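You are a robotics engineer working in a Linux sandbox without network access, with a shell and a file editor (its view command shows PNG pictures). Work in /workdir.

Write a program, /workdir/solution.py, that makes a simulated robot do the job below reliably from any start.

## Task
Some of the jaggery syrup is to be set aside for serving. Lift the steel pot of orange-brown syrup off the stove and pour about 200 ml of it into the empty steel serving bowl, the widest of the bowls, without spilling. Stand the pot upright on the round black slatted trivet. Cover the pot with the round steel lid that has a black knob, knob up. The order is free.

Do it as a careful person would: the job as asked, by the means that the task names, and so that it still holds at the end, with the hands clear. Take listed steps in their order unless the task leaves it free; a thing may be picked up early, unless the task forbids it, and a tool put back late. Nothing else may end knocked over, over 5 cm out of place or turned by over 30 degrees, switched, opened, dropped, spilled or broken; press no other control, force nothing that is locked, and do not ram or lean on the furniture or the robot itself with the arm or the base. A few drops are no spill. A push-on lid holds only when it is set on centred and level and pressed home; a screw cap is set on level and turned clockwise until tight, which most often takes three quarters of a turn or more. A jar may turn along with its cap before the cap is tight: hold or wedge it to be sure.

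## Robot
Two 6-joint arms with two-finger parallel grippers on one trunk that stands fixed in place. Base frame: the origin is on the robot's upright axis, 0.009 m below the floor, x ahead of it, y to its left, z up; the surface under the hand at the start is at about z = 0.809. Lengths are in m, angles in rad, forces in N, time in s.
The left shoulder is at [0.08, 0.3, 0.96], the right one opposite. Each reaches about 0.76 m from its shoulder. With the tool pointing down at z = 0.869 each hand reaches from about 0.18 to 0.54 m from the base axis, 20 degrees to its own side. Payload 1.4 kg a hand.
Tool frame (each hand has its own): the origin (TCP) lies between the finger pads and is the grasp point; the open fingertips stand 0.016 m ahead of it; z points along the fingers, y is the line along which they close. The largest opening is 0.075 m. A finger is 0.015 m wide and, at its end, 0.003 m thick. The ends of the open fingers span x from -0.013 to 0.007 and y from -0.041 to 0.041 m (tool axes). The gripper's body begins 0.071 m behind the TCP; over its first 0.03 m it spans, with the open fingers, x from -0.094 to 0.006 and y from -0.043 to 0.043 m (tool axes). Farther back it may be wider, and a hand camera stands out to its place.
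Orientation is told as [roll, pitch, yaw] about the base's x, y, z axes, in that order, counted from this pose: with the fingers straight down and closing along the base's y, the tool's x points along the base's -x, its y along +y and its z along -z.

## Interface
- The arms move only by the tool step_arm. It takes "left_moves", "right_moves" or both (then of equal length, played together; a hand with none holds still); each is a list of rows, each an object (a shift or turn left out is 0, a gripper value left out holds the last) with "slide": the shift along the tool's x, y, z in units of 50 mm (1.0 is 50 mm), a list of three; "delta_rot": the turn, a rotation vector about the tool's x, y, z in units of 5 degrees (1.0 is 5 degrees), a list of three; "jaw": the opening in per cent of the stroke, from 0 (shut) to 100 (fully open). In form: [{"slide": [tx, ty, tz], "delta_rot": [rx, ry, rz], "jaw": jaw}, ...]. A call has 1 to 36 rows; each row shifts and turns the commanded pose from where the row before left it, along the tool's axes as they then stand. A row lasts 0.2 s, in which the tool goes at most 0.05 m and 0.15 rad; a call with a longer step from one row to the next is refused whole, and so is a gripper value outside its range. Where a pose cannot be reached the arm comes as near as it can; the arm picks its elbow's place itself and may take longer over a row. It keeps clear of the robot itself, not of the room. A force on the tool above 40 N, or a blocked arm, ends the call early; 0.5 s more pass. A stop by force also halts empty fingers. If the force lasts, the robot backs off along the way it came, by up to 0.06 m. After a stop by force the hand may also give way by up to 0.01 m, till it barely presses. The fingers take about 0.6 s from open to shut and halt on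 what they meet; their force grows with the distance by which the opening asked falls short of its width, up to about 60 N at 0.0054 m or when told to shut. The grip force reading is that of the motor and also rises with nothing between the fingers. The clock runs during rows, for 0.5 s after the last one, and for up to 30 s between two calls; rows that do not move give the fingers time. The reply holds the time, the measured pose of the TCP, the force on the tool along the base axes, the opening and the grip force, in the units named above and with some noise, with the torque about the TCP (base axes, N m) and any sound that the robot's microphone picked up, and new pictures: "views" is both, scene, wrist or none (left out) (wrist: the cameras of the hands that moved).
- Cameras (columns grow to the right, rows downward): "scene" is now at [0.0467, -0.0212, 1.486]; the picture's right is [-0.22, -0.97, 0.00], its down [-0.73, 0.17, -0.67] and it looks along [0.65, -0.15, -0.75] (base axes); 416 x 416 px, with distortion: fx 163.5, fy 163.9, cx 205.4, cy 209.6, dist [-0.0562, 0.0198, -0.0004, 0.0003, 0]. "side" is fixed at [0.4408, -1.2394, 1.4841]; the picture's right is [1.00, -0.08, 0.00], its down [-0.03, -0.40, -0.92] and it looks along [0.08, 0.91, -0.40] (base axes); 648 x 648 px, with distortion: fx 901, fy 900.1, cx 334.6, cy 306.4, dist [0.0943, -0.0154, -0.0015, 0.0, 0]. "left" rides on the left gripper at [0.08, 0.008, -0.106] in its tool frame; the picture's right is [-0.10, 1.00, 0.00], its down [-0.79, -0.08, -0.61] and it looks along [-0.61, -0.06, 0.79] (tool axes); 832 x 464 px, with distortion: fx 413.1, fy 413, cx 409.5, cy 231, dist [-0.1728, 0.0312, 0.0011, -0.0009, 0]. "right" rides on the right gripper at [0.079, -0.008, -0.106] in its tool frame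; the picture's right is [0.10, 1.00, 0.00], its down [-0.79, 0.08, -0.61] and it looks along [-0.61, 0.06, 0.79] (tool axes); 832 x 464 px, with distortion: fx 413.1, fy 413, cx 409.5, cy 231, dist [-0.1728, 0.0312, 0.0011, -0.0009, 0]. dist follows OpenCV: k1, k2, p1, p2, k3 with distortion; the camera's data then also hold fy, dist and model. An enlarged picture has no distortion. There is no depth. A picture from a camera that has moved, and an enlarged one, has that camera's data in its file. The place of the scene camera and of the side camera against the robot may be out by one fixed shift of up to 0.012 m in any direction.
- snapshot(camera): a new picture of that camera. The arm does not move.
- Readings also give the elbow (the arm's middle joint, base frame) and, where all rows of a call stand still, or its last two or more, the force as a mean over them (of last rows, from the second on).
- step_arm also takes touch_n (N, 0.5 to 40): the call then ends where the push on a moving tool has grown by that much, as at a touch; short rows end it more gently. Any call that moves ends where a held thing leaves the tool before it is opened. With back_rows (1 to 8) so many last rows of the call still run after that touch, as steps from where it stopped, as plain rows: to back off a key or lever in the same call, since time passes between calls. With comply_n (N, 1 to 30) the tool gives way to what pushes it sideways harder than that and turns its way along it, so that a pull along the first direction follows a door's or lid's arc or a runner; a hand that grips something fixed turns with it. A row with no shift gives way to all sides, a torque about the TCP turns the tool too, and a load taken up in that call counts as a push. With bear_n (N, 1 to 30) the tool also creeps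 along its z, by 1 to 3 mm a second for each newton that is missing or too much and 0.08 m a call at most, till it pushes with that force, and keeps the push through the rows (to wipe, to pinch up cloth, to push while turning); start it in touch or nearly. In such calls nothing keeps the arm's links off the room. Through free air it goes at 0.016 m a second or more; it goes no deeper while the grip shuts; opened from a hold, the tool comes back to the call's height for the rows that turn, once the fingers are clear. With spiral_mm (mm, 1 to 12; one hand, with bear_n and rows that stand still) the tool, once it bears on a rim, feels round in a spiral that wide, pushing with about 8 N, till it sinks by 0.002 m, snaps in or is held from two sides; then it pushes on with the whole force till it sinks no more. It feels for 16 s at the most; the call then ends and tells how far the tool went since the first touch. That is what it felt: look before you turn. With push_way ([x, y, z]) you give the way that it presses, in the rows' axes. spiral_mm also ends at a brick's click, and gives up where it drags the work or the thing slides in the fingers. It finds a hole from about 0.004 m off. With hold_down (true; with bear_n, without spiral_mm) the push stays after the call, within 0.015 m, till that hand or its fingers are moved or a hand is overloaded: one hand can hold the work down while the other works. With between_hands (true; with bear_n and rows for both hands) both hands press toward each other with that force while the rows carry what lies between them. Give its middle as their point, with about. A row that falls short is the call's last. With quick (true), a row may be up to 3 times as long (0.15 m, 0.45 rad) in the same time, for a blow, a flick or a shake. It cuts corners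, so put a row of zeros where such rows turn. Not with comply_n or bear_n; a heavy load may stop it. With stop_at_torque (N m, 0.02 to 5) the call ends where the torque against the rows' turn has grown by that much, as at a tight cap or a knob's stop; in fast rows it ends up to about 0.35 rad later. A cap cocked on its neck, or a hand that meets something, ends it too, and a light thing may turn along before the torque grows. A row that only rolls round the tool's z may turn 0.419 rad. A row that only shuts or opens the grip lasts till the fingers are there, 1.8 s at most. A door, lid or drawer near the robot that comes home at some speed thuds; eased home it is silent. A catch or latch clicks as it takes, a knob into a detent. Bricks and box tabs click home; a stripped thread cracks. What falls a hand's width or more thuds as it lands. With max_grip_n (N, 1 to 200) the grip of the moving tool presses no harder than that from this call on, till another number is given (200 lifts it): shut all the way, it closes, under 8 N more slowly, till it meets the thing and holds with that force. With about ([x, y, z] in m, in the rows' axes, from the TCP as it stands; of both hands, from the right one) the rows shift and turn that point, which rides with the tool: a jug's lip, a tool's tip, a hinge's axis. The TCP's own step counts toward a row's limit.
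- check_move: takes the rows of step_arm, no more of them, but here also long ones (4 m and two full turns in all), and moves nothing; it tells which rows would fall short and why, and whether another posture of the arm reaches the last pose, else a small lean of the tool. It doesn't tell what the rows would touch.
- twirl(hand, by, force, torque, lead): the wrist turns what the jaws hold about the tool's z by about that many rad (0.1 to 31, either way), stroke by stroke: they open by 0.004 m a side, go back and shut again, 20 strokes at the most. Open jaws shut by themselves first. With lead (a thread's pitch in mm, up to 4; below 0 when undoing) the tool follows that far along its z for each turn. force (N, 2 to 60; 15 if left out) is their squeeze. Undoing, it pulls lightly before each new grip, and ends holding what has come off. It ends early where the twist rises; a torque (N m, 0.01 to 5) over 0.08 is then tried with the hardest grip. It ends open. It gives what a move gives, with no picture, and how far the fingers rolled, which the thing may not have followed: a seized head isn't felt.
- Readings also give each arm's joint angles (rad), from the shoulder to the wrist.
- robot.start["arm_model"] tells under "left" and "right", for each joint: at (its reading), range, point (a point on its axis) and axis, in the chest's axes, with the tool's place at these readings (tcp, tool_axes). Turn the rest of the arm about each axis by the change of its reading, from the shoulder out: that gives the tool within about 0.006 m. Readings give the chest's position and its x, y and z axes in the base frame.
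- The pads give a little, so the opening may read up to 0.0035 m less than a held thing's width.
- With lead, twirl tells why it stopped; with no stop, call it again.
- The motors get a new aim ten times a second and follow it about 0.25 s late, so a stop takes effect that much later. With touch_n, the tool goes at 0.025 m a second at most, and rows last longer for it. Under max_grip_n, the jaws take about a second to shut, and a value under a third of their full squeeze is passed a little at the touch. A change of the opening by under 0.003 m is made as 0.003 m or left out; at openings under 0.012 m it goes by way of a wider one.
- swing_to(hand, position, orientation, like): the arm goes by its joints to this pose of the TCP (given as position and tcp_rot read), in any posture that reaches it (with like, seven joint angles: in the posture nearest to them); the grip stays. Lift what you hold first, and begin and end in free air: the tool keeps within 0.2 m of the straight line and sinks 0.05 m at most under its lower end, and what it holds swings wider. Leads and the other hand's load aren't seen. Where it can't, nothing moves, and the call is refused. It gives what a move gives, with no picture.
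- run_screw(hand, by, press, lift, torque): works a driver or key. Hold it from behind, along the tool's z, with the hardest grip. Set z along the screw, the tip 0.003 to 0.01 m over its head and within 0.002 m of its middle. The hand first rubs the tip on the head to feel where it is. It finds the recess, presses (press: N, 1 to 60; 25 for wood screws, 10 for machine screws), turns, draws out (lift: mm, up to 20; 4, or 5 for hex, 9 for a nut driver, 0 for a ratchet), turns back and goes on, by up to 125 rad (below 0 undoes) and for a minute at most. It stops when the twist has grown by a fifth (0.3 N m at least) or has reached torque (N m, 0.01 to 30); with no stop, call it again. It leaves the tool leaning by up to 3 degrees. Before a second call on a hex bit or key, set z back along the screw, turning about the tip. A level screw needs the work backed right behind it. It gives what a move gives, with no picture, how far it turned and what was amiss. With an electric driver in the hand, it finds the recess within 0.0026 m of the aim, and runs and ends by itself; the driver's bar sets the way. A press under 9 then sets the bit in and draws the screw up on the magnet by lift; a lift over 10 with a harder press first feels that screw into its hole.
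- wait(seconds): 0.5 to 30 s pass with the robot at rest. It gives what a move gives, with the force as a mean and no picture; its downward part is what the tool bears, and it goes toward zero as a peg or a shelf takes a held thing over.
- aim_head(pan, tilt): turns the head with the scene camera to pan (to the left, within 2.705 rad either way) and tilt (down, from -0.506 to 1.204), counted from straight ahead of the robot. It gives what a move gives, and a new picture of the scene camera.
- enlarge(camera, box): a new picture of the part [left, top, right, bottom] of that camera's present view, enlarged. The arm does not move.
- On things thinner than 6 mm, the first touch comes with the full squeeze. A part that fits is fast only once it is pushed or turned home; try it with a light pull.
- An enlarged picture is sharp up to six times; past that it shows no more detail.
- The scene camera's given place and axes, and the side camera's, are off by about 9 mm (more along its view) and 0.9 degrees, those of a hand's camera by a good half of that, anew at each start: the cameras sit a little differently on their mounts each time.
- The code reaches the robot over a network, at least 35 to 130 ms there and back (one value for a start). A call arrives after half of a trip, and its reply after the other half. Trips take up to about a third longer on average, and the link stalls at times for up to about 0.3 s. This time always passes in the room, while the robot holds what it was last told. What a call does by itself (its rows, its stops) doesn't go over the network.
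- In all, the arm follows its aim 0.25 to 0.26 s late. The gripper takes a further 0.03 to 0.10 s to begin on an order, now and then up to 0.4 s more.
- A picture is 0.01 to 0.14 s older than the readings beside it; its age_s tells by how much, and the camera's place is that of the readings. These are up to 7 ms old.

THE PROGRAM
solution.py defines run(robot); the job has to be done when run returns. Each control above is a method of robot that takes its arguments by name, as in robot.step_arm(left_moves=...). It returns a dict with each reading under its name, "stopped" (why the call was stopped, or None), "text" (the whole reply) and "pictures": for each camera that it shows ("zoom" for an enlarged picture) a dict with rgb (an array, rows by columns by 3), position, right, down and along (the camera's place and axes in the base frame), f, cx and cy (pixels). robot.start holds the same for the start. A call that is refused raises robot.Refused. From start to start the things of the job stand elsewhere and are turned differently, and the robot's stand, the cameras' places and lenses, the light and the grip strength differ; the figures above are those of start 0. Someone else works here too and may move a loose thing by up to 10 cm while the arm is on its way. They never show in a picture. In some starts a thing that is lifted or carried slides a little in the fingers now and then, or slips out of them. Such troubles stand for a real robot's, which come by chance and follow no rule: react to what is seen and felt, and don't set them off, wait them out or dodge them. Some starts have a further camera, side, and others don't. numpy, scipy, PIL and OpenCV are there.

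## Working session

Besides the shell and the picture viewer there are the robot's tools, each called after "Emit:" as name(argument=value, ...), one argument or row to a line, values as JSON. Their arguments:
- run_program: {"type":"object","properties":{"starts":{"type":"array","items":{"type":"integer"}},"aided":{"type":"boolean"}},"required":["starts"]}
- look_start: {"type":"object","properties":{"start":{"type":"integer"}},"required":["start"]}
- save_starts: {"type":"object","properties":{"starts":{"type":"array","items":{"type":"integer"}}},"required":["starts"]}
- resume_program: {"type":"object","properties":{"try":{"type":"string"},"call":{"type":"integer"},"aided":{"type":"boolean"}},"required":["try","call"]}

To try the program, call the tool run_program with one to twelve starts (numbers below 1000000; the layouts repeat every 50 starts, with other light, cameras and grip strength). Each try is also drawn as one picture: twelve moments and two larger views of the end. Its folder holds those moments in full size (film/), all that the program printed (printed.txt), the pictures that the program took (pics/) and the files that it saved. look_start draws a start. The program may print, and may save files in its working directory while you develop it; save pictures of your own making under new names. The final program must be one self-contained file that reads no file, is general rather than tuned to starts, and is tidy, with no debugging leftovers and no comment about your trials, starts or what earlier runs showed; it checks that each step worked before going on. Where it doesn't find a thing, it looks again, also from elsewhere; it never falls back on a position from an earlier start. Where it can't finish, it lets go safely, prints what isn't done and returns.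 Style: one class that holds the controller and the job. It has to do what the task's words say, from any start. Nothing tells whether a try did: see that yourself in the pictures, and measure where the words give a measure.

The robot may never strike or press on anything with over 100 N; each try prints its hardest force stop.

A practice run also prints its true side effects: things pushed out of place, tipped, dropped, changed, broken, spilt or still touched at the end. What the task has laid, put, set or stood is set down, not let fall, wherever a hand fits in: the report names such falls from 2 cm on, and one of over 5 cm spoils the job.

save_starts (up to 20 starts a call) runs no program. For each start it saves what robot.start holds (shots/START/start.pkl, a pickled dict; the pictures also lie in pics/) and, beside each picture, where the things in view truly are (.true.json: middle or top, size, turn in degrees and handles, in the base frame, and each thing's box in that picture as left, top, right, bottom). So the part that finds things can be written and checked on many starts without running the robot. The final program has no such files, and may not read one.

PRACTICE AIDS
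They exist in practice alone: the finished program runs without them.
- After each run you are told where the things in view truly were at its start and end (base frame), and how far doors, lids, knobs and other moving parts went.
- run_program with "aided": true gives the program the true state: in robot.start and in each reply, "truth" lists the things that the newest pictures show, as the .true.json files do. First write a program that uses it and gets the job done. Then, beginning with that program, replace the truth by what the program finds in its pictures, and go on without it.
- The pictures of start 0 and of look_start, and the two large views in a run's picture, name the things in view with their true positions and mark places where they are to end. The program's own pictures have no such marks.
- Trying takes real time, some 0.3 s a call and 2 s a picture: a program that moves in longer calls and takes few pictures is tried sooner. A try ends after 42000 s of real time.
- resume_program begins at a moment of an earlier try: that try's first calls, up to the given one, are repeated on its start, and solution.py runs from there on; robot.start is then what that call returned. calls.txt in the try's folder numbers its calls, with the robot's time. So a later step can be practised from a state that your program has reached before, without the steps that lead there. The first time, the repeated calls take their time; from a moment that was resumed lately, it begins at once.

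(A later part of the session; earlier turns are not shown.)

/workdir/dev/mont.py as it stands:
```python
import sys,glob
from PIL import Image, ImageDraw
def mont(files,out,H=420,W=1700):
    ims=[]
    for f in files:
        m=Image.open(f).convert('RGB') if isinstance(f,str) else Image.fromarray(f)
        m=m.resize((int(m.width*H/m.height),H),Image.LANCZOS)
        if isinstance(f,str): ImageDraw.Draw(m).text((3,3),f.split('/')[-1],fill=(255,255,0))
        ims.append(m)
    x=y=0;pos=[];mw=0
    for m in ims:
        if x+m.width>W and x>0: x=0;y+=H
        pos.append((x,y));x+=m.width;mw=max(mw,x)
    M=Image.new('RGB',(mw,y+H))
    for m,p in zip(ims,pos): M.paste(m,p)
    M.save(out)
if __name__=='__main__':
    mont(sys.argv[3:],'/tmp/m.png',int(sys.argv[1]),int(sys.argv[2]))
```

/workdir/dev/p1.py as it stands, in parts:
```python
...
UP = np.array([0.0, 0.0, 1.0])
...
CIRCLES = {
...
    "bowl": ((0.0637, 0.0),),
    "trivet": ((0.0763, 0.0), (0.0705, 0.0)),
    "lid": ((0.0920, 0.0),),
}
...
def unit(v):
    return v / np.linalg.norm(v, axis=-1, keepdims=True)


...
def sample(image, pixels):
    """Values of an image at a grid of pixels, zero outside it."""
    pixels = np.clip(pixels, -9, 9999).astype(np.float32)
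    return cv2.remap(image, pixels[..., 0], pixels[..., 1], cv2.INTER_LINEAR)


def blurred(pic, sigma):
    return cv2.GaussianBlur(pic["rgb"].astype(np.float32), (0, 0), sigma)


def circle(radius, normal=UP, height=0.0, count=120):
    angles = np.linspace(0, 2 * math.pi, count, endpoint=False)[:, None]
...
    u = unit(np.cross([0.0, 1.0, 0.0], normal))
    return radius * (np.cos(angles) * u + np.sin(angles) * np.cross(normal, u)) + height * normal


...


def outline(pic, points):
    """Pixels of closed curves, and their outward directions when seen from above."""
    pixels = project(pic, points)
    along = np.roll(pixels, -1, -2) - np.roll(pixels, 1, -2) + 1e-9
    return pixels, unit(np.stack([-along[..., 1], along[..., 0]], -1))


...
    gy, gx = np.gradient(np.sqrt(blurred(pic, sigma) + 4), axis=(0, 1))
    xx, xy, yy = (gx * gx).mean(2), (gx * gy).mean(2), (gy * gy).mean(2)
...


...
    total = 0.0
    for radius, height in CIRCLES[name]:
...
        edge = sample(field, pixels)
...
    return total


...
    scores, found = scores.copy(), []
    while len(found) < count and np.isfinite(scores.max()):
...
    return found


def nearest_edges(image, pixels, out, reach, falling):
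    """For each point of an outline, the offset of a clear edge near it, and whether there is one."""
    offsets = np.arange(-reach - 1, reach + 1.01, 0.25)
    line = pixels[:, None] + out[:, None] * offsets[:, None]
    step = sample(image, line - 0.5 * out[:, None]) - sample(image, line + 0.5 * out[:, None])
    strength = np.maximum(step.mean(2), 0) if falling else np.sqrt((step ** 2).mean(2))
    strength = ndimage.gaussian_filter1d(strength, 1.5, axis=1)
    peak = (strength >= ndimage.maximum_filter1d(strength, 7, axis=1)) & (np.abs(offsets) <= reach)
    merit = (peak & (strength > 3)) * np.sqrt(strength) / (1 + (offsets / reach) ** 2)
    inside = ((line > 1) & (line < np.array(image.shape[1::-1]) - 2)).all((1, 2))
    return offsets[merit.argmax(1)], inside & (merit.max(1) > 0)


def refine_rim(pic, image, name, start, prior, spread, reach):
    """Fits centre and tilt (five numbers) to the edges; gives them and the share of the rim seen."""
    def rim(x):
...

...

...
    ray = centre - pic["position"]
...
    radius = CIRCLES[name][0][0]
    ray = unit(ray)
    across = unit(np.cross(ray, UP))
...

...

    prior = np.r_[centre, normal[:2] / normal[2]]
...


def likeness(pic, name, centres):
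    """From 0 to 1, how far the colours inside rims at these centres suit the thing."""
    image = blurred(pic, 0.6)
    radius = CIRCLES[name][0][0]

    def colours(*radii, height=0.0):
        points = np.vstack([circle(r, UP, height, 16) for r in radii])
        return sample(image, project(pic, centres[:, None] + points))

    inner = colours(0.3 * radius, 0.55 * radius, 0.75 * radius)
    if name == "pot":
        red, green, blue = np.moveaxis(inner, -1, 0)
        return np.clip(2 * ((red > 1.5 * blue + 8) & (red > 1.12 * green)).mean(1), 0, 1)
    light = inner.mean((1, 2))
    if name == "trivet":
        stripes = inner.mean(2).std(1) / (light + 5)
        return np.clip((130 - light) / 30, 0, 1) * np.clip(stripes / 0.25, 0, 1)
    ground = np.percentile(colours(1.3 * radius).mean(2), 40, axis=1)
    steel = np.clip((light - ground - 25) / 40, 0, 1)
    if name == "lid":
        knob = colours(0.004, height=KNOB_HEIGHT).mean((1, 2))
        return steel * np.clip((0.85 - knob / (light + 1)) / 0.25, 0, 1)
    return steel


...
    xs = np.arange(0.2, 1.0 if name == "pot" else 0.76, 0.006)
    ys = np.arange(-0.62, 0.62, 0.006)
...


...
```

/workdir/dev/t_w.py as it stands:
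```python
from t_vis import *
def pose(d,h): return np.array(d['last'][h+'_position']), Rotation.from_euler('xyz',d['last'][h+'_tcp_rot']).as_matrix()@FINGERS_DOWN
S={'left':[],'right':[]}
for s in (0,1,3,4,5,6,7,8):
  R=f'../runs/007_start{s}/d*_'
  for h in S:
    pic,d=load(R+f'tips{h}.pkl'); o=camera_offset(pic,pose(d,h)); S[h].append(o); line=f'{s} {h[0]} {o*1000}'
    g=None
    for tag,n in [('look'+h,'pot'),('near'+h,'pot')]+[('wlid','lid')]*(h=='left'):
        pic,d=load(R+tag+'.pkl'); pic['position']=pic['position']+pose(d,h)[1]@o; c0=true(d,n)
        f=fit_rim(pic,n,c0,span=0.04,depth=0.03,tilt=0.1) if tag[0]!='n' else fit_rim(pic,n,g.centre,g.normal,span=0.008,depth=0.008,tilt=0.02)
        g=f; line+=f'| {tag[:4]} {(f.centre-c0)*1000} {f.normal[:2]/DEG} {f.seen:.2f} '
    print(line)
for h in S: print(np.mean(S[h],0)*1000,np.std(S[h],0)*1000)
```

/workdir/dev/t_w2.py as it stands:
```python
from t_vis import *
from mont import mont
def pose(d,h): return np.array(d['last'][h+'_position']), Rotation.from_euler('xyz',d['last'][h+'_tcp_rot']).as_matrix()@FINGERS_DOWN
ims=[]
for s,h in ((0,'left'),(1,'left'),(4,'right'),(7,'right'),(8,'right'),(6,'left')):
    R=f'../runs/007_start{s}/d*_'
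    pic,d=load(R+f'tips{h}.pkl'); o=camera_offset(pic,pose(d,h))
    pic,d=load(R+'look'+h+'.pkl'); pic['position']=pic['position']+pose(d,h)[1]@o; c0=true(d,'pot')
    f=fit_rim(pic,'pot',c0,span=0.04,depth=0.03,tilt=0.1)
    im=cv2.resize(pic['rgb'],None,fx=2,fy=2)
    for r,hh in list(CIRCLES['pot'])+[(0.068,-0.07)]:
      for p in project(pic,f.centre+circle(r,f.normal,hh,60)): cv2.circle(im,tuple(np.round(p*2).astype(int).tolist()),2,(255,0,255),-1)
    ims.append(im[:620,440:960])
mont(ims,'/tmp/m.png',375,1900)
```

View /tmp/m.png

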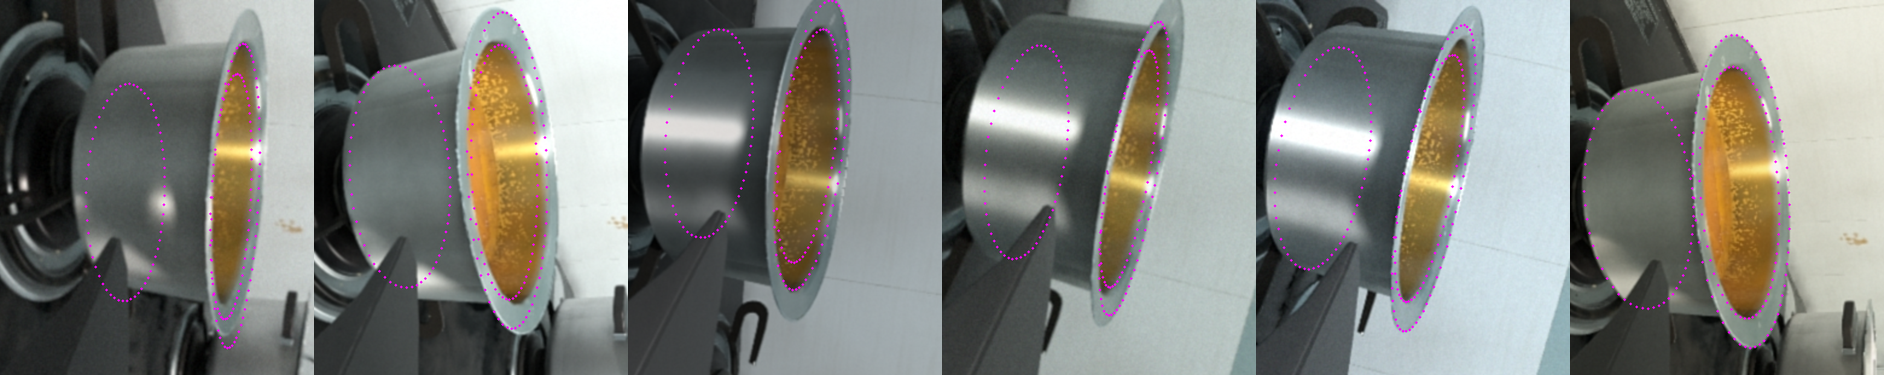

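```bash
cd /workdir/dev; ls; python3 - <<'E'
s=open('p1.py').read()
s=s.replace('"pot": ((0.0902, 0.0), (0.0735, -0.004)),','"pot": ((0.0902, 0.0), (0.0735, -0.004), (0.0685, -0.0700)),')
a=s.index('def circle(radius'); b=s.index('def outline')
s=s[:a]+'''def circle(radius, normal=UP, height=0.0, count=120):
    angles = np.linspace(0, 2 * math.pi, count, endpoint=False)[:, None]
    normal = normal[..., None, :]
    u = unit(np.cross([0.0, 1.0, 0.0], normal))
    return radius * (np.cos(angles) * u + np.sin(angles) * np.cross(normal, u)) + height * normal


def normal_of(state):
    """A rim's state is its centre and the slopes of its axis, five numbers."""
    return unit(np.concatenate([state[..., 3:], np.ones_like(state[..., :1])], -1))


'''+s[b:]
a=s.index('def circle_scores'); b=s.index('def nearest_edges')
s=s[:a]+'''def edge_field(pic, sigma):
    """Edge directions as doubled angles, with weak and strong edges counting much alike."""
    gy, gx = np.gradient(np.sqrt(blurred(pic, sigma) + 4), axis=(0, 1))
    xx, xy, yy = (gx * gx).mean(2), (gx * gy).mean(2), (gy * gy).mean(2)
    return np.dstack([xx - yy, 2 * xy]) / (xx + yy + (0.3 / sigma) ** 2)[..., None] ** 0.85


def match(pic, field, name, states):
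    """How well the picture's edges run along a thing's circles, for many possible states."""
    total = 0.0
    for radius, height in CIRCLES[name]:
        spokes = circle(radius, normal_of(states), height, 40)
        pixels, out = outline(pic, states[:, None, :3] + spokes)
        edge = sample(field, pixels)
        along = edge[..., 0] * (out[..., 0] ** 2 - out[..., 1] ** 2) + edge[..., 1] * 2 * out.prod(-1)
        if height < -0.02:
            along *= (spokes[..., :2] * (pic["position"] - states[:, None, :3])[..., :2]).sum(-1) > 0
        total = total + along.mean(1)
    return total


def best_states(states, scores, spacing, count):
    scores, found = scores.copy(), []
    while len(found) < count and np.isfinite(scores.max()):
        found.append(states[scores.argmax()])
        scores[np.linalg.norm(states[:, :3] - found[-1][:3], axis=1) < spacing] = -np.inf
    return found


'''+s[b:]
s=s.replace("return x[:3] + circle(CIRCLES[name][0][0], unit(np.array([x[3], x[4], 1.0])))","return x[:3] + circle(CIRCLES[name][0][0], normal_of(x))")
a=s.index('def fit_rim'); b=s.index('def likeness')
s=s[:a]+'''def fit_rim(pic, name, centre, normal=UP, span=0.02, depth=0.02, tilt=0.05):
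    """The rim of a thing near a guess that is unsure by span across the view, by depth along it
    and by tilt in its slope. With no depth the thing is taken to keep its height."""
    ray = centre - pic["position"]
    distance = ray @ pic["along"]
    step = max(0.0022, span / 12, distance / pic["f"])
    sigma = 0.8 * step * pic["f"] / distance
    radius = CIRCLES[name][0][0]
    ray = unit(ray)
    across = unit(np.cross(ray, UP))
    axes = np.eye(5)
    axes[:3, :3] = across, np.cross(ray if depth else UP, across), ray
    steps = np.array([step, step, min(depth, step * distance / radius), *[min(tilt, step / radius)] * 2])

    def lattice(*counts):
        ranges = [np.arange(-n, n + 1) if size else [0] for n, size in zip(counts, steps)]
        return np.stack(np.meshgrid(*ranges), -1).reshape(-1, 5) * steps @ axes

    prior = np.r_[centre, normal[:2] / normal[2]]
    wide = math.ceil(span / step)
    states = prior + lattice(wide, wide, round(depth / (steps[2] + 1e-9)), 0, 0)
    coarse, fine = edge_field(pic, sigma), edge_field(pic, max(0.8, sigma / 2))
    spread = np.array([span, span, depth, tilt, tilt]) / 2 + 1e-6
    image, around, fits = blurred(pic, 0.7), lattice(1, 1, 1, 1, 1), []
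    for state in best_states(states, match(pic, coarse, name, states), 2.5 * step, 4):
        for field, scale in ((coarse, 1.0), (coarse, 0.7), (coarse, 0.5), (fine, 0.5), (fine, 0.3), (fine, 0.2)):
            near = state + scale * around
            state = near[match(pic, field, name, near).argmax()]
        fits += [refine_rim(pic, image, name, state, prior, spread, reach) for reach in (2.5, 5.0)]
    states, seen = map(np.array, zip(*fits))
    best = (seen + match(pic, fine, name, states)).argmax()
    return SimpleNamespace(centre=states[best, :3], normal=normal_of(states[best]), seen=seen[best])


'''+s[b:]
s=s.replace('''    layers = [np.stack(np.meshgrid(xs, ys, [z]), -1).reshape(-1, 3) for z in heights]
    scores = [circle_scores(pic, name, layer, UP, 0.8) * (0.1 + likeness(pic, name, layer))
              for layer in layers]
    return best_places(np.vstack(layers), np.hstack(scores), 0.06, count)
''','''    field = edge_field(pic, 0.8)
    layers = [np.stack(np.meshgrid(xs, ys, z, 0.0, 0.0), -1).reshape(-1, 5) for z in heights]
    scores = np.hstack([match(pic, field, name, layer) for layer in layers])
    keep = np.argsort(scores)[-2000:]
    states = np.vstack(layers)[keep]
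    scores = scores[keep] * (0.1 + likeness(pic, name, states[:, :3]))
    return [state[:3] for state in best_states(states, scores, 0.06, count)]
''')
open('p1.py','w').write(s)
E
sed -i 's/rise=/depth=/g' t_w.py t_w2.py t_vis.py
sed -i "s/cs=candidates(pic,n,0.8+HEIGHT\[n\]+(0.145 if n=='pot' else 0))/cs=candidates(pic,n,np.array([.77,.8,.83])+HEIGHT[n]+(0.145 if n=='pot' else 0))/; s/span=0.02,depth=0.04/span=0.015,depth=0.07/; s/0.01,1e-4,1e-4/0.01,0,0/" t_vis.py
time python3 t_w.py; python3 t_vis.py
```

```text
e1.py
e2.py
e3.py
e4.py
geo.py
lay.py
lev.py
lib.py
mont.py
p1.py
plan.py
t_ik.py
t_vis.py
t_w.py
t_w2.py
0 l [-4.4 -5.6  0.5]| look [-4.5 -6.9 10.1] [-3.5 -3.1] 0.75 | near [-3.5 -7.  14.5] [-3.3 -3.2] 0.51 | wlid [ 6.3 -2.   6.3] [-1.6 -1.6] 0.69 
0 r [-3.4 -5.3  5.7]| look [-1.2 -7.2 11.7] [-1.6 -2.3] 0.73 | near [-1.2 -7.3 13.1] [-0.7 -2.1] 0.41 
1 l [-4.2  2.5 -2.6]| look [-4.6 -2.7 11.3] [0.9 5.1] 0.76 | near [-4.  -2.   7.6] [1.  5.5] 0.55 | wlid [ 0.3 -2.2  6.5] [0.1 2. ] 0.89 
1 r [-11.3   6.    9.2]| look [ 3.  -7.9 13.6] [-0.3 -1.6] 0.57 | near [ 3.7 -5.5 14.1] [-0.5 -0.9] 0.41 
3 l [-4.2  0.  -8.1]| look [  4.4  -2.4 -13.4] [ 1.4 -0.3] 0.74 | near [  6.   -1.9 -12. ] [1.6 0. ] 0.48 | wlid [ 1.1  0.3 -2.8] [ 2.4 -0.9] 0.62 
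3 r [  3.1   6.7 -13.5]| look [ -1.7  -3.5 -10.7] [ 2.9 -2.3] 0.70 | near [-0.3 -5.1 -6.7] [ 3.3 -2.3] 0.48 
4 l [-18.   -0.2   4.5]| look [  5.6  -2.3 -19.3] [ 2.4 -1.4] 0.65 | near [  6.7  -2.1 -16.7] [ 2.3 -1.4] 0.47 | wlid [-0.1 -0.2 -3.3] [2.9 0.3] 0.57 
4 r [-0.8  1.1 -3.8]| look [-2.1 -2.4  9.7] [-2.6  2.8] 0.73 | near [-1.9 -0.1  6.5] [-2.8  3.1] 0.47 
5 l [-6.6  4.1 -0.4]| look [-8.2 -7.7 17.4] [-2.8 -1.1] 0.79 | near [-9.1 -9.5 19.9] [-2.4 -0.9] 0.53 | wlid [ 5.5 -4.1 10.7] [-1.7 -0.5] 0.69 
5 r [-3.5  0.3 -1.5]| look [-2.7 -5.2 11.5] [-1.5 -0.7] 0.67 | near [-1.  -0.7 12.7] [-0.7 -0.2] 0.38 
6 l [ 5.4  7.  -3.9]| look [-4.9 -7.7 -2.1] [1.5 2.2] 0.79 | near [-2.2 -6.2 -2.4] [1.4 2.5] 0.60 | wlid [ 1.8 -3.7  1.9] [0.9 2.3] 0.71 
6 r [-1.5  0.3  4.2]| look [-5.2 -2.8 22.3] [-3.6  0.5] 0.67 | near [-3.3  2.  22.6] [-2.9  0.7] 0.36 
7 l [-4.1  0.9 -2.6]| look [-2.3 -4.8  4.9] [-0.8  0.7] 0.76 | near [-3.3 -6.   4.7] [-0.8  1. ] 0.55 | wlid [ 4.2 -4.2  5.7] [-0.4  0.3] 0.68 
7 r [-8.1 -4.8  4.2]| look [-0.4 -6.5 12.9] [-0.2 -4.2] 0.65 | near [-0.6 -7.5 14.7] [-0.3 -3.8] 0.52 
8 l [-5.9  5.4 -3.3]| look [-2.8 -5.9 -8.7] [2.1 2.2] 0.79 | near [  0.7  -4.  -11.8] [2.4 2.3] 0.57 | wlid [-1.3 -4.  -0.2] [3.4 2.8] 0.64 
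8 r [ 2.9 -2.5  5.5]| look [-0.5 -1.8  4.1] [ 0.1 -3.6] 0.75 | near [-0.5 -2.   7.8] [ 1.1 -3.7] 0.45 
[-5.3  1.8 -2. ] [6.  3.7 3.4]
[-2.8  0.2  1.3] [4.7 4.2 6.8]
0 | pot 0 [ 19.8 -15.5 -10.2] [-0.4 -0.1] 0.85 1.0 | bowl 0 [ 16.3  -8.7 -14.3] [-0.6 -0.1] 0.99 1.0 | lid 0 [ 28.4  -7.4 -10.5] [-0.5 -0.3] 1.00 1.0 | trivet 0 [ 21.7  -9.5 -11.5] [-0.  -0.3] 0.93 1.0  0.45 0.13
1 | pot 0 [ 4.7 -5.9 25.4] [-1.7  0.7] 0.83 1.0 | bowl 0 [11.6 -9.8 17.1] [-1.6  0.6] 0.99 1.0 | lid 0 [ 10.4 -12.5  13.3] [-1.8  0.5] 1.00 1.0 | trivet 0 [ 13.2 -10.1  17. ] [-1.4  0.4] 0.94 1.0  0.45 0.12
3 | pot 0 [12.2 15.5 -9.9] [-0.5 -0.4] 0.86 1.0 | bowl 0 [ 15.8  13.2 -12.2] [-0.3 -0.5] 0.99 1.0 | lid 0 [10.6 10.3 -8.5] [-0.4 -0.5] 1.00 1.0 | trivet 1 [ 14.9  11.6 -12.6] [ 0.1 -0.4] 0.99 1.0  0.46 0.13
4 | pot 0 [ 19.6  15.3 -17.5] [-0.5  0.3] 0.90 1.0 | bowl 0 [ 22.8  11.7 -18.9] [-0.4  0.2] 0.99 1.0 | lid 1 [ 17.5  10.5 -19.3] [-0.4  0.2] 0.99 1.0 | trivet 0 [ 21.9  10.  -21. ] [0.1 0.1] 0.97 1.0  0.48 0.14
5 | pot 0 [ 12.1  -5.2 -17.1] [-0.   0.2] 0.86 1.0 | bowl 0 [  7.9  -0.3 -15.3] [-0.   0.2] 0.99 1.0 | lid 0 [ 15.5  -1.6 -15.9] [0. 0.] 1.00 1.0 | trivet 0 [ 13.6  -2.9 -17.5] [ 0.4 -0. ] 0.94 1.0  0.51 0.15
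6 | pot 0 [ -5.6 -14.1  10.1] [-0.6  1. ] 0.89 1.0 | bowl 0 [ -1.6 -19.4  11.4] [-0.5  0.9] 0.99 1.0 | lid 1 [ -4.  -22.6   4.8] [-0.6  0.9] 1.00 1.0 | trivet 0 [ -1.5 -20.6   6.8] [-0.1  0.9] 0.95 1.0  0.55 0.14
7 | pot 0 [14.8 -9.6  7. ] [-0.7 -0.2] 0.85 1.0 | bowl 0 [14.8 -5.8  3. ] [-0.7 -0.2] 0.98 1.0 | lid 0 [20.1 -5.9  3.8] [-0.7 -0.2] 1.00 1.0 | trivet 0 [19.  -7.1  2.5] [-0.2 -0.3] 0.95 1.0  0.51 0.14
8 | pot 0 [-9.   1.6 -8.6] [-0.3 -0. ] 0.86 1.0 | bowl 1 [ -8.    3.5 -11.5] [-0.4  0. ] 0.99 1.0 | lid 0 [-5.8  0.9 -8.4] [-0.4 -0.1] 1.00 1.0 | trivet 0 [ -6.4   1.5 -10.3] [ 0.3 -0.1] 0.94 1.0  0.58 0.14
[ 9.1  9.8  8.7 12.1] [2.2 2.3 2.1 0.7]
None
0.64 None | 0.63 None | 0.63 None | 0.63 None | 0.64 None | 0.63 61.67891391314316 | 0.64 100.23512723764462 | 0.66 132.3532063289645 | 0.65 172.41958451439152 | 0.6 200.07083979120048 | 0.55 224.89240290607668 | 0.55 252.14433428338666 | 0.55 263.2373963378941 | 0.55 283.86259671639976 | 0.84 276.3192584657819 | 
real	0m8.701s
user	0m8.496s
sys	0m0.360s
```

```bash
cd /workdir; ls -la . dev; cat dev/p1.py
```

```text
.:
total 40
drwxr-xr-x  7 agent agent 4096 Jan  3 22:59 .
drwxr-xr-x 22 root  root  4096 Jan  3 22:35 ..
drwxr-xr-x  2 agent agent 4096 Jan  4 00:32 dev
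drwxr-xr-x  2 agent agent 4096 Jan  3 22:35 pics
drwxr-xr-x 14 agent agent 4096 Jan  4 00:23 runs
drwxr-xr-x 32 agent agent 4096 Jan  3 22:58 shots
-rw-r--r--  1 agent agent 8443 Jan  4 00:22 solution.py
drwxr-xr-x  3 agent agent 4096 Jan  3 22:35 start0

dev:
total 84
drwxr-xr-x 2 agent agent  4096 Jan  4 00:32 .
drwxr-xr-x 7 agent agent  4096 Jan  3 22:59 ..
-rw-r--r-- 1 agent agent  1640 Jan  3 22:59 e1.py
-rw-r--r-- 1 agent agent  1433 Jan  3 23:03 e2.py
-rw-r--r-- 1 agent agent  3131 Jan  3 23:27 e3.py
-rw-r--r-- 1 agent agent  1476 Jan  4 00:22 e4.py
-rw-r--r-- 1 agent agent  2968 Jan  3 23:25 geo.py
-rw-r--r-- 1 agent agent   224 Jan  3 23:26 lay.py
-rw-r--r-- 1 agent agent  1840 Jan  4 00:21 lev.py
-rw-r--r-- 1 agent agent  6967 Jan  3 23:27 lib.py
-rw-r--r-- 1 agent agent   692 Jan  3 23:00 mont.py
-rw-r--r-- 1 agent agent 13423 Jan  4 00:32 p1.py
-rw-r--r-- 1 agent agent  2148 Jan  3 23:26 plan.py
-rw-r--r-- 1 agent agent   281 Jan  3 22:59 t_ik.py
-rw-r--r-- 1 agent agent  1482 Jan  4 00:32 t_vis.py
-rw-r--r-- 1 agent agent   860 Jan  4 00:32 t_w.py
-rw-r--r-- 1 agent agent   824 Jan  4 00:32 t_w2.py
"""Pour 200 ml of syrup into the serving bowl, stand the pot on the trivet and cover it.

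Every thing of the job has a round rim of known size, so one picture gives its place and
tilt. A hand's camera guides each grasp. The head camera watches what is carried together
with its goal, and reads the amount poured from the level in the bowl. The soft joints are
led with a model of load and friction that is learnt from the readings on the way.
"""
import math
from types import SimpleNamespace

import cv2
import numpy as np
from scipy import ndimage
from scipy.spatial.transform import Rotation

UP = np.array([0.0, 0.0, 1.0])
DEG = math.pi / 180

# Things: circles as (radius, height over the rim), the rim first; the rim's height over the foot.
CIRCLES = {
    "pot": ((0.0902, 0.0), (0.0735, -0.004), (0.0685, -0.0700)),
    "bowl": ((0.0637, 0.0),),
    "trivet": ((0.0763, 0.0), (0.0705, 0.0)),
    "lid": ((0.0920, 0.0),),
}
HEIGHT = {"pot": 0.074, "bowl": 0.0545, "trivet": 0.015, "lid": 0.005}
BOWL_DEPTH, BOWL_FLOOR_RADIUS, BOWL_FLARE = 0.0538, 0.0470, 0.225
KNOB_HEIGHT = 0.016
WANTED_ML = 200.0
SYRUP_N_PER_ML = 0.012

# Arms: link lengths, joint stiffness (N m / rad) and a first guess of joint friction (N m).
SIDE = {"left": -1, "right": 1}
SHOULDER_OFFSET, UPPER_ARM, FOREARM, WRIST = 0.02, 0.264, 0.2523, 0.0739
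ELBOW_ZERO = 1.811
WRIST_TO_TCP = np.array([0.0437, 0.0, 0.1666])
STIFFNESS = np.array([80.0, 80.0, 80.0, 10.0, 10.0, 10.0])
FRICTION = np.array([0.35, 0.55, 0.45, 0.10, 0.06, 0.05])
LOAD_FRICTION = np.array([0.0, 0.12, 0.12, 0.03, 0.03, 0.03])
FINGERS_DOWN = np.diag([-1.0, 1.0, -1.0])
FINGERTIPS = np.array([[0.0, -0.039, 0.013], [0.0, 0.039, 0.013]])


def unit(v):
    return v / np.linalg.norm(v, axis=-1, keepdims=True)


def turn(rotvec):
    return Rotation.from_rotvec(rotvec).as_matrix()


def turn_of(matrix):
    return Rotation.from_matrix(matrix).as_rotvec()


def turn_onto(a, b):
    """The shortest rotation that takes the direction a to b."""
    axis = np.cross(a, b)
    sine = np.linalg.norm(axis)
    return turn(axis * math.atan2(sine, a @ b) / max(sine, 1e-9))


def heading(angle):
    return np.array([math.cos(angle), math.sin(angle), 0.0])


def bearing(v):
    return math.atan2(v[1], v[0])


def apart(a, b):
    """Distance of two places, seen from above."""
    return math.hypot(a[0] - b[0], a[1] - b[1])


def lean(normal):
    return math.acos(min(1.0, normal[2]))


def project(pic, points):
    """Pixels (column, row) of points of the base frame; far outside for those out of view."""
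    d = points - pic["position"]
    depth = np.maximum(d @ pic["along"], 1e-3)
    x, y = d @ pic["right"] / depth, d @ pic["down"] / depth
    if pic.get("dist") is not None:
        k1, k2, p1, p2, k3 = pic["dist"]
        r2 = np.minimum(x * x + y * y, 4.0)
        gain = 1 + r2 * (k1 + r2 * (k2 + r2 * k3))
        x, y = (x * gain + 2 * p1 * x * y + p2 * (r2 + 2 * x * x),
                y * gain + 2 * p2 * x * y + p1 * (r2 + 2 * y * y))
    return np.stack([pic["cx"] + pic["f"] * x, pic["cy"] + pic.get("fy", pic["f"]) * y], -1)


def sample(image, pixels):
    """Values of an image at a grid of pixels, zero outside it."""
    pixels = np.clip(pixels, -9, 9999).astype(np.float32)
    return cv2.remap(image, pixels[..., 0], pixels[..., 1], cv2.INTER_LINEAR)


def blurred(pic, sigma):
    return cv2.GaussianBlur(pic["rgb"].astype(np.float32), (0, 0), sigma)


def circle(radius, normal=UP, height=0.0, count=120):
    angles = np.linspace(0, 2 * math.pi, count, endpoint=False)[:, None]
    normal = normal[..., None, :]
    u = unit(np.cross([0.0, 1.0, 0.0], normal))
    return radius * (np.cos(angles) * u + np.sin(angles) * np.cross(normal, u)) + height * normal


def normal_of(state):
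    """A rim's state is its centre and the slopes of its axis, five numbers."""
    return unit(np.concatenate([state[..., 3:], np.ones_like(state[..., :1])], -1))


def outline(pic, points):
    """Pixels of closed curves, and their outward directions when seen from above."""
    pixels = project(pic, points)
    along = np.roll(pixels, -1, -2) - np.roll(pixels, 1, -2) + 1e-9
    return pixels, unit(np.stack([-along[..., 1], along[..., 0]], -1))


def edge_field(pic, sigma):
    """Edge directions as doubled angles, with weak and strong edges counting much alike."""
    gy, gx = np.gradient(np.sqrt(blurred(pic, sigma) + 4), axis=(0, 1))
    xx, xy, yy = (gx * gx).mean(2), (gx * gy).mean(2), (gy * gy).mean(2)
    return np.dstack([xx - yy, 2 * xy]) / (xx + yy + (0.3 / sigma) ** 2)[..., None] ** 0.85


def match(pic, field, name, states):
    """How well the picture's edges run along a thing's circles, for many possible states."""
    total = 0.0
    for radius, height in CIRCLES[name]:
        spokes = circle(radius, normal_of(states), height, 40)
        pixels, out = outline(pic, states[:, None, :3] + spokes)
        edge = sample(field, pixels)
        along = edge[..., 0] * (out[..., 0] ** 2 - out[..., 1] ** 2) + edge[..., 1] * 2 * out.prod(-1)
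        if height < -0.02:
            along *= (spokes[..., :2] * (pic["position"] - states[:, None, :3])[..., :2]).sum(-1) > 0
        total = total + along.mean(1)
    return total


def best_states(states, scores, spacing, count):
    scores, found = scores.copy(), []
    while len(found) < count and np.isfinite(scores.max()):
        found.append(states[scores.argmax()])
        scores[np.linalg.norm(states[:, :3] - found[-1][:3], axis=1) < spacing] = -np.inf
    return found


def nearest_edges(image, pixels, out, reach, falling):
    """For each point of an outline, the offset of a clear edge near it, and whether there is one."""
    offsets = np.arange(-reach - 1, reach + 1.01, 0.25)
    line = pixels[:, None] + out[:, None] * offsets[:, None]
    step = sample(image, line - 0.5 * out[:, None]) - sample(image, line + 0.5 * out[:, None])
    strength = np.maximum(step.mean(2), 0) if falling else np.sqrt((step ** 2).mean(2))
    strength = ndimage.gaussian_filter1d(strength, 1.5, axis=1)
    peak = (strength >= ndimage.maximum_filter1d(strength, 7, axis=1)) & (np.abs(offsets) <= reach)
    merit = (peak & (strength > 3)) * np.sqrt(strength) / (1 + (offsets / reach) ** 2)
    inside = ((line > 1) & (line < np.array(image.shape[1::-1]) - 2)).all((1, 2))
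    return offsets[merit.argmax(1)], inside & (merit.max(1) > 0)


def refine_rim(pic, image, name, start, prior, spread, reach):
    """Fits centre and tilt (five numbers) to the edges; gives them and the share of the rim seen."""
    def rim(x):
        return x[:3] + circle(CIRCLES[name][0][0], normal_of(x))

    x = start.copy()
    for window in np.geomspace(reach, 1.5, 7):
        pixels, out = outline(pic, rim(x))
        offset, found = nearest_edges(image, pixels, out, window, name == "trivet")
        slopes = np.stack([((project(pic, rim(x + 1e-5 * e)) - pixels) * out).sum(1) / 1e-5
                           for e in np.eye(5)], 1)
        step = np.zeros(5)
        for scale in (0.6, 0.4, 0.25, 0.2):
            weight = found / (1 + ((offset - slopes @ step) / (scale * window + 0.2)) ** 2) ** 2
            step = np.linalg.solve(slopes.T * weight @ slopes + np.diag(spread ** -2),
                                   slopes.T @ (weight * offset) + (prior - x) / spread ** 2)
        x += step
    return x, float((found * np.exp(-((offset - slopes @ step) / 0.7) ** 4)).mean())


def fit_rim(pic, name, centre, normal=UP, span=0.02, depth=0.02, tilt=0.05):
    """The rim of a thing near a guess that is unsure by span across the view, by depth along it
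    and by tilt in its slope. With no depth the thing is taken to keep its height."""
    ray = centre - pic["position"]
    distance = ray @ pic["along"]
    step = max(0.0022, span / 12, distance / pic["f"])
    sigma = 0.8 * step * pic["f"] / distance
    radius = CIRCLES[name][0][0]
    ray = unit(ray)
    across = unit(np.cross(ray, UP))
    axes = np.eye(5)
    axes[:3, :3] = across, np.cross(ray if depth else UP, across), ray
    steps = np.array([step, step, min(depth, step * distance / radius), *[min(tilt, step / radius)] * 2])

    def lattice(*counts):
        ranges = [np.arange(-n, n + 1) if size else [0] for n, size in zip(counts, steps)]
        return np.stack(np.meshgrid(*ranges), -1).reshape(-1, 5) * steps @ axes

    prior = np.r_[centre, normal[:2] / normal[2]]
    wide = math.ceil(span / step)
    states = prior + lattice(wide, wide, round(depth / (steps[2] + 1e-9)), 0, 0)
    coarse, fine = edge_field(pic, sigma), edge_field(pic, max(0.8, sigma / 2))
    spread = np.array([span, span, depth, tilt, tilt]) / 2 + 1e-6
    image, around, fits = blurred(pic, 0.7), lattice(1, 1, 1, 1, 1), []
    for state in best_states(states, match(pic, coarse, name, states), 2.5 * step, 4):
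        for field, scale in ((coarse, 1.0), (coarse, 0.7), (coarse, 0.5), (fine, 0.5), (fine, 0.3), (fine, 0.2)):
            near = state + scale * around
            state = near[match(pic, field, name, near).argmax()]
        fits += [refine_rim(pic, image, name, state, prior, spread, reach) for reach in (2.5, 5.0)]
    states, seen = map(np.array, zip(*fits))
    best = (seen + match(pic, fine, name, states)).argmax()
    return SimpleNamespace(centre=states[best, :3], normal=normal_of(states[best]), seen=seen[best])


def likeness(pic, name, centres):
    """From 0 to 1, how far the colours inside rims at these centres suit the thing."""
    image = blurred(pic, 0.6)
    radius = CIRCLES[name][0][0]

    def colours(*radii, height=0.0):
        points = np.vstack([circle(r, UP, height, 16) for r in radii])
        return sample(image, project(pic, centres[:, None] + points))

    inner = colours(0.3 * radius, 0.55 * radius, 0.75 * radius)
    if name == "pot":
        red, green, blue = np.moveaxis(inner, -1, 0)
        return np.clip(2 * ((red > 1.5 * blue + 8) & (red > 1.12 * green)).mean(1), 0, 1)
    light = inner.mean((1, 2))
    if name == "trivet":
        stripes = inner.mean(2).std(1) / (light + 5)
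        return np.clip((130 - light) / 30, 0, 1) * np.clip(stripes / 0.25, 0, 1)
    ground = np.percentile(colours(1.3 * radius).mean(2), 40, axis=1)
    steel = np.clip((light - ground - 25) / 40, 0, 1)
    if name == "lid":
        knob = colours(0.004, height=KNOB_HEIGHT).mean((1, 2))
        return steel * np.clip((0.85 - knob / (light + 1)) / 0.25, 0, 1)
    return steel


def candidates(pic, name, heights, count=3):
    """The likeliest places of a thing whose rim lies at about one of these heights."""
    xs = np.arange(0.2, 1.0 if name == "pot" else 0.76, 0.006)
    ys = np.arange(-0.62, 0.62, 0.006)
    field = edge_field(pic, 0.8)
    layers = [np.stack(np.meshgrid(xs, ys, z, 0.0, 0.0), -1).reshape(-1, 5) for z in heights]
    scores = np.hstack([match(pic, field, name, layer) for layer in layers])
    keep = np.argsort(scores)[-2000:]
    states = np.vstack(layers)[keep]
    scores = scores[keep] * (0.1 + likeness(pic, name, states[:, :3]))
    return [state[:3] for state in best_states(states, scores, 0.06, count)]


def syrup_in(pic, bowl):
    """Millilitres in the bowl, from the line where the dark syrup meets the bright far wall."""
    depths = np.arange(0.002, 0.048, 0.0002)
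    spokes = circle(1.0, bowl.normal)
    spokes = spokes[spokes @ unit((bowl.centre - pic["position"]) * [1, 1, 0]) > 0.25]
    wall = (bowl.centre + (depths - BOWL_DEPTH)[:, None] * bowl.normal
            + spokes[:, None] * (BOWL_FLOOR_RADIUS + BOWL_FLARE * depths)[:, None])
    green = sample(blurred(pic, 0.6), project(pic, wall))[..., 1]
    above, below = green[:, 16:], green[:, :-16]
    edge = (below < 0.62 * above) * np.maximum(green[:, 10:-6] - green[:, 6:-10], 0) / (above + 20)
    best = ndimage.gaussian_filter1d(edge.sum(0), 1.0).argmax()
    if (edge[:, best] > 0.1).sum() < 9:
        return None
    depth = depths[best + 8]
    top = BOWL_FLOOR_RADIUS + BOWL_FLARE * depth
    return 1e6 * math.pi * depth * (top ** 2 + top * BOWL_FLOOR_RADIUS + BOWL_FLOOR_RADIUS ** 2) / 3 - 2


def camera_offset(pic, pose):
    """The shift of a hand's camera (tool axes) that puts the open fingertips where they show
    against a bright wall, or None if they don't stand out."""
    position, rotation = pose
    grey = blurred(pic, 0.8).mean(2)
    rows, columns = np.indices(grey.shape)
    tips = position + FINGERTIPS @ rotation.T
    shown = []
    for tip, way in zip(project(pic, tips), project(pic, tips + 0.01 * rotation[:, 2])):
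        near = np.hypot(columns - tip[0], rows - tip[1]) < 0.12 * pic["f"]
        dark, bright = np.percentile(grey[near], [1, 55])
        labels, _ = ndimage.label(near & (grey < (dark + bright) / 2))
        if dark > 0.6 * bright:
            return None
        finger = np.argwhere(labels == 1 + np.bincount(labels.ravel())[1:].argmax())[:, ::-1]
        ahead = finger @ unit(way - tip)
        shown.append(finger[ahead > np.sort(ahead)[-3:].mean() - 0.02 * pic["f"]].mean(0))
    shift = np.zeros(3)
    for _ in range(4):
        pixels = project(pic, tips - rotation @ shift)
        slopes = np.stack([(project(pic, tips - rotation @ (shift + 1e-5 * e)) - pixels).ravel() / 1e-5
                           for e in np.eye(3)], 1)
        miss = (shown - pixels).ravel()
        shift += np.linalg.lstsq(slopes, miss, rcond=None)[0]
    return shift if np.abs(miss).max() < 5 and np.linalg.norm(shift) < 0.022 else None
```

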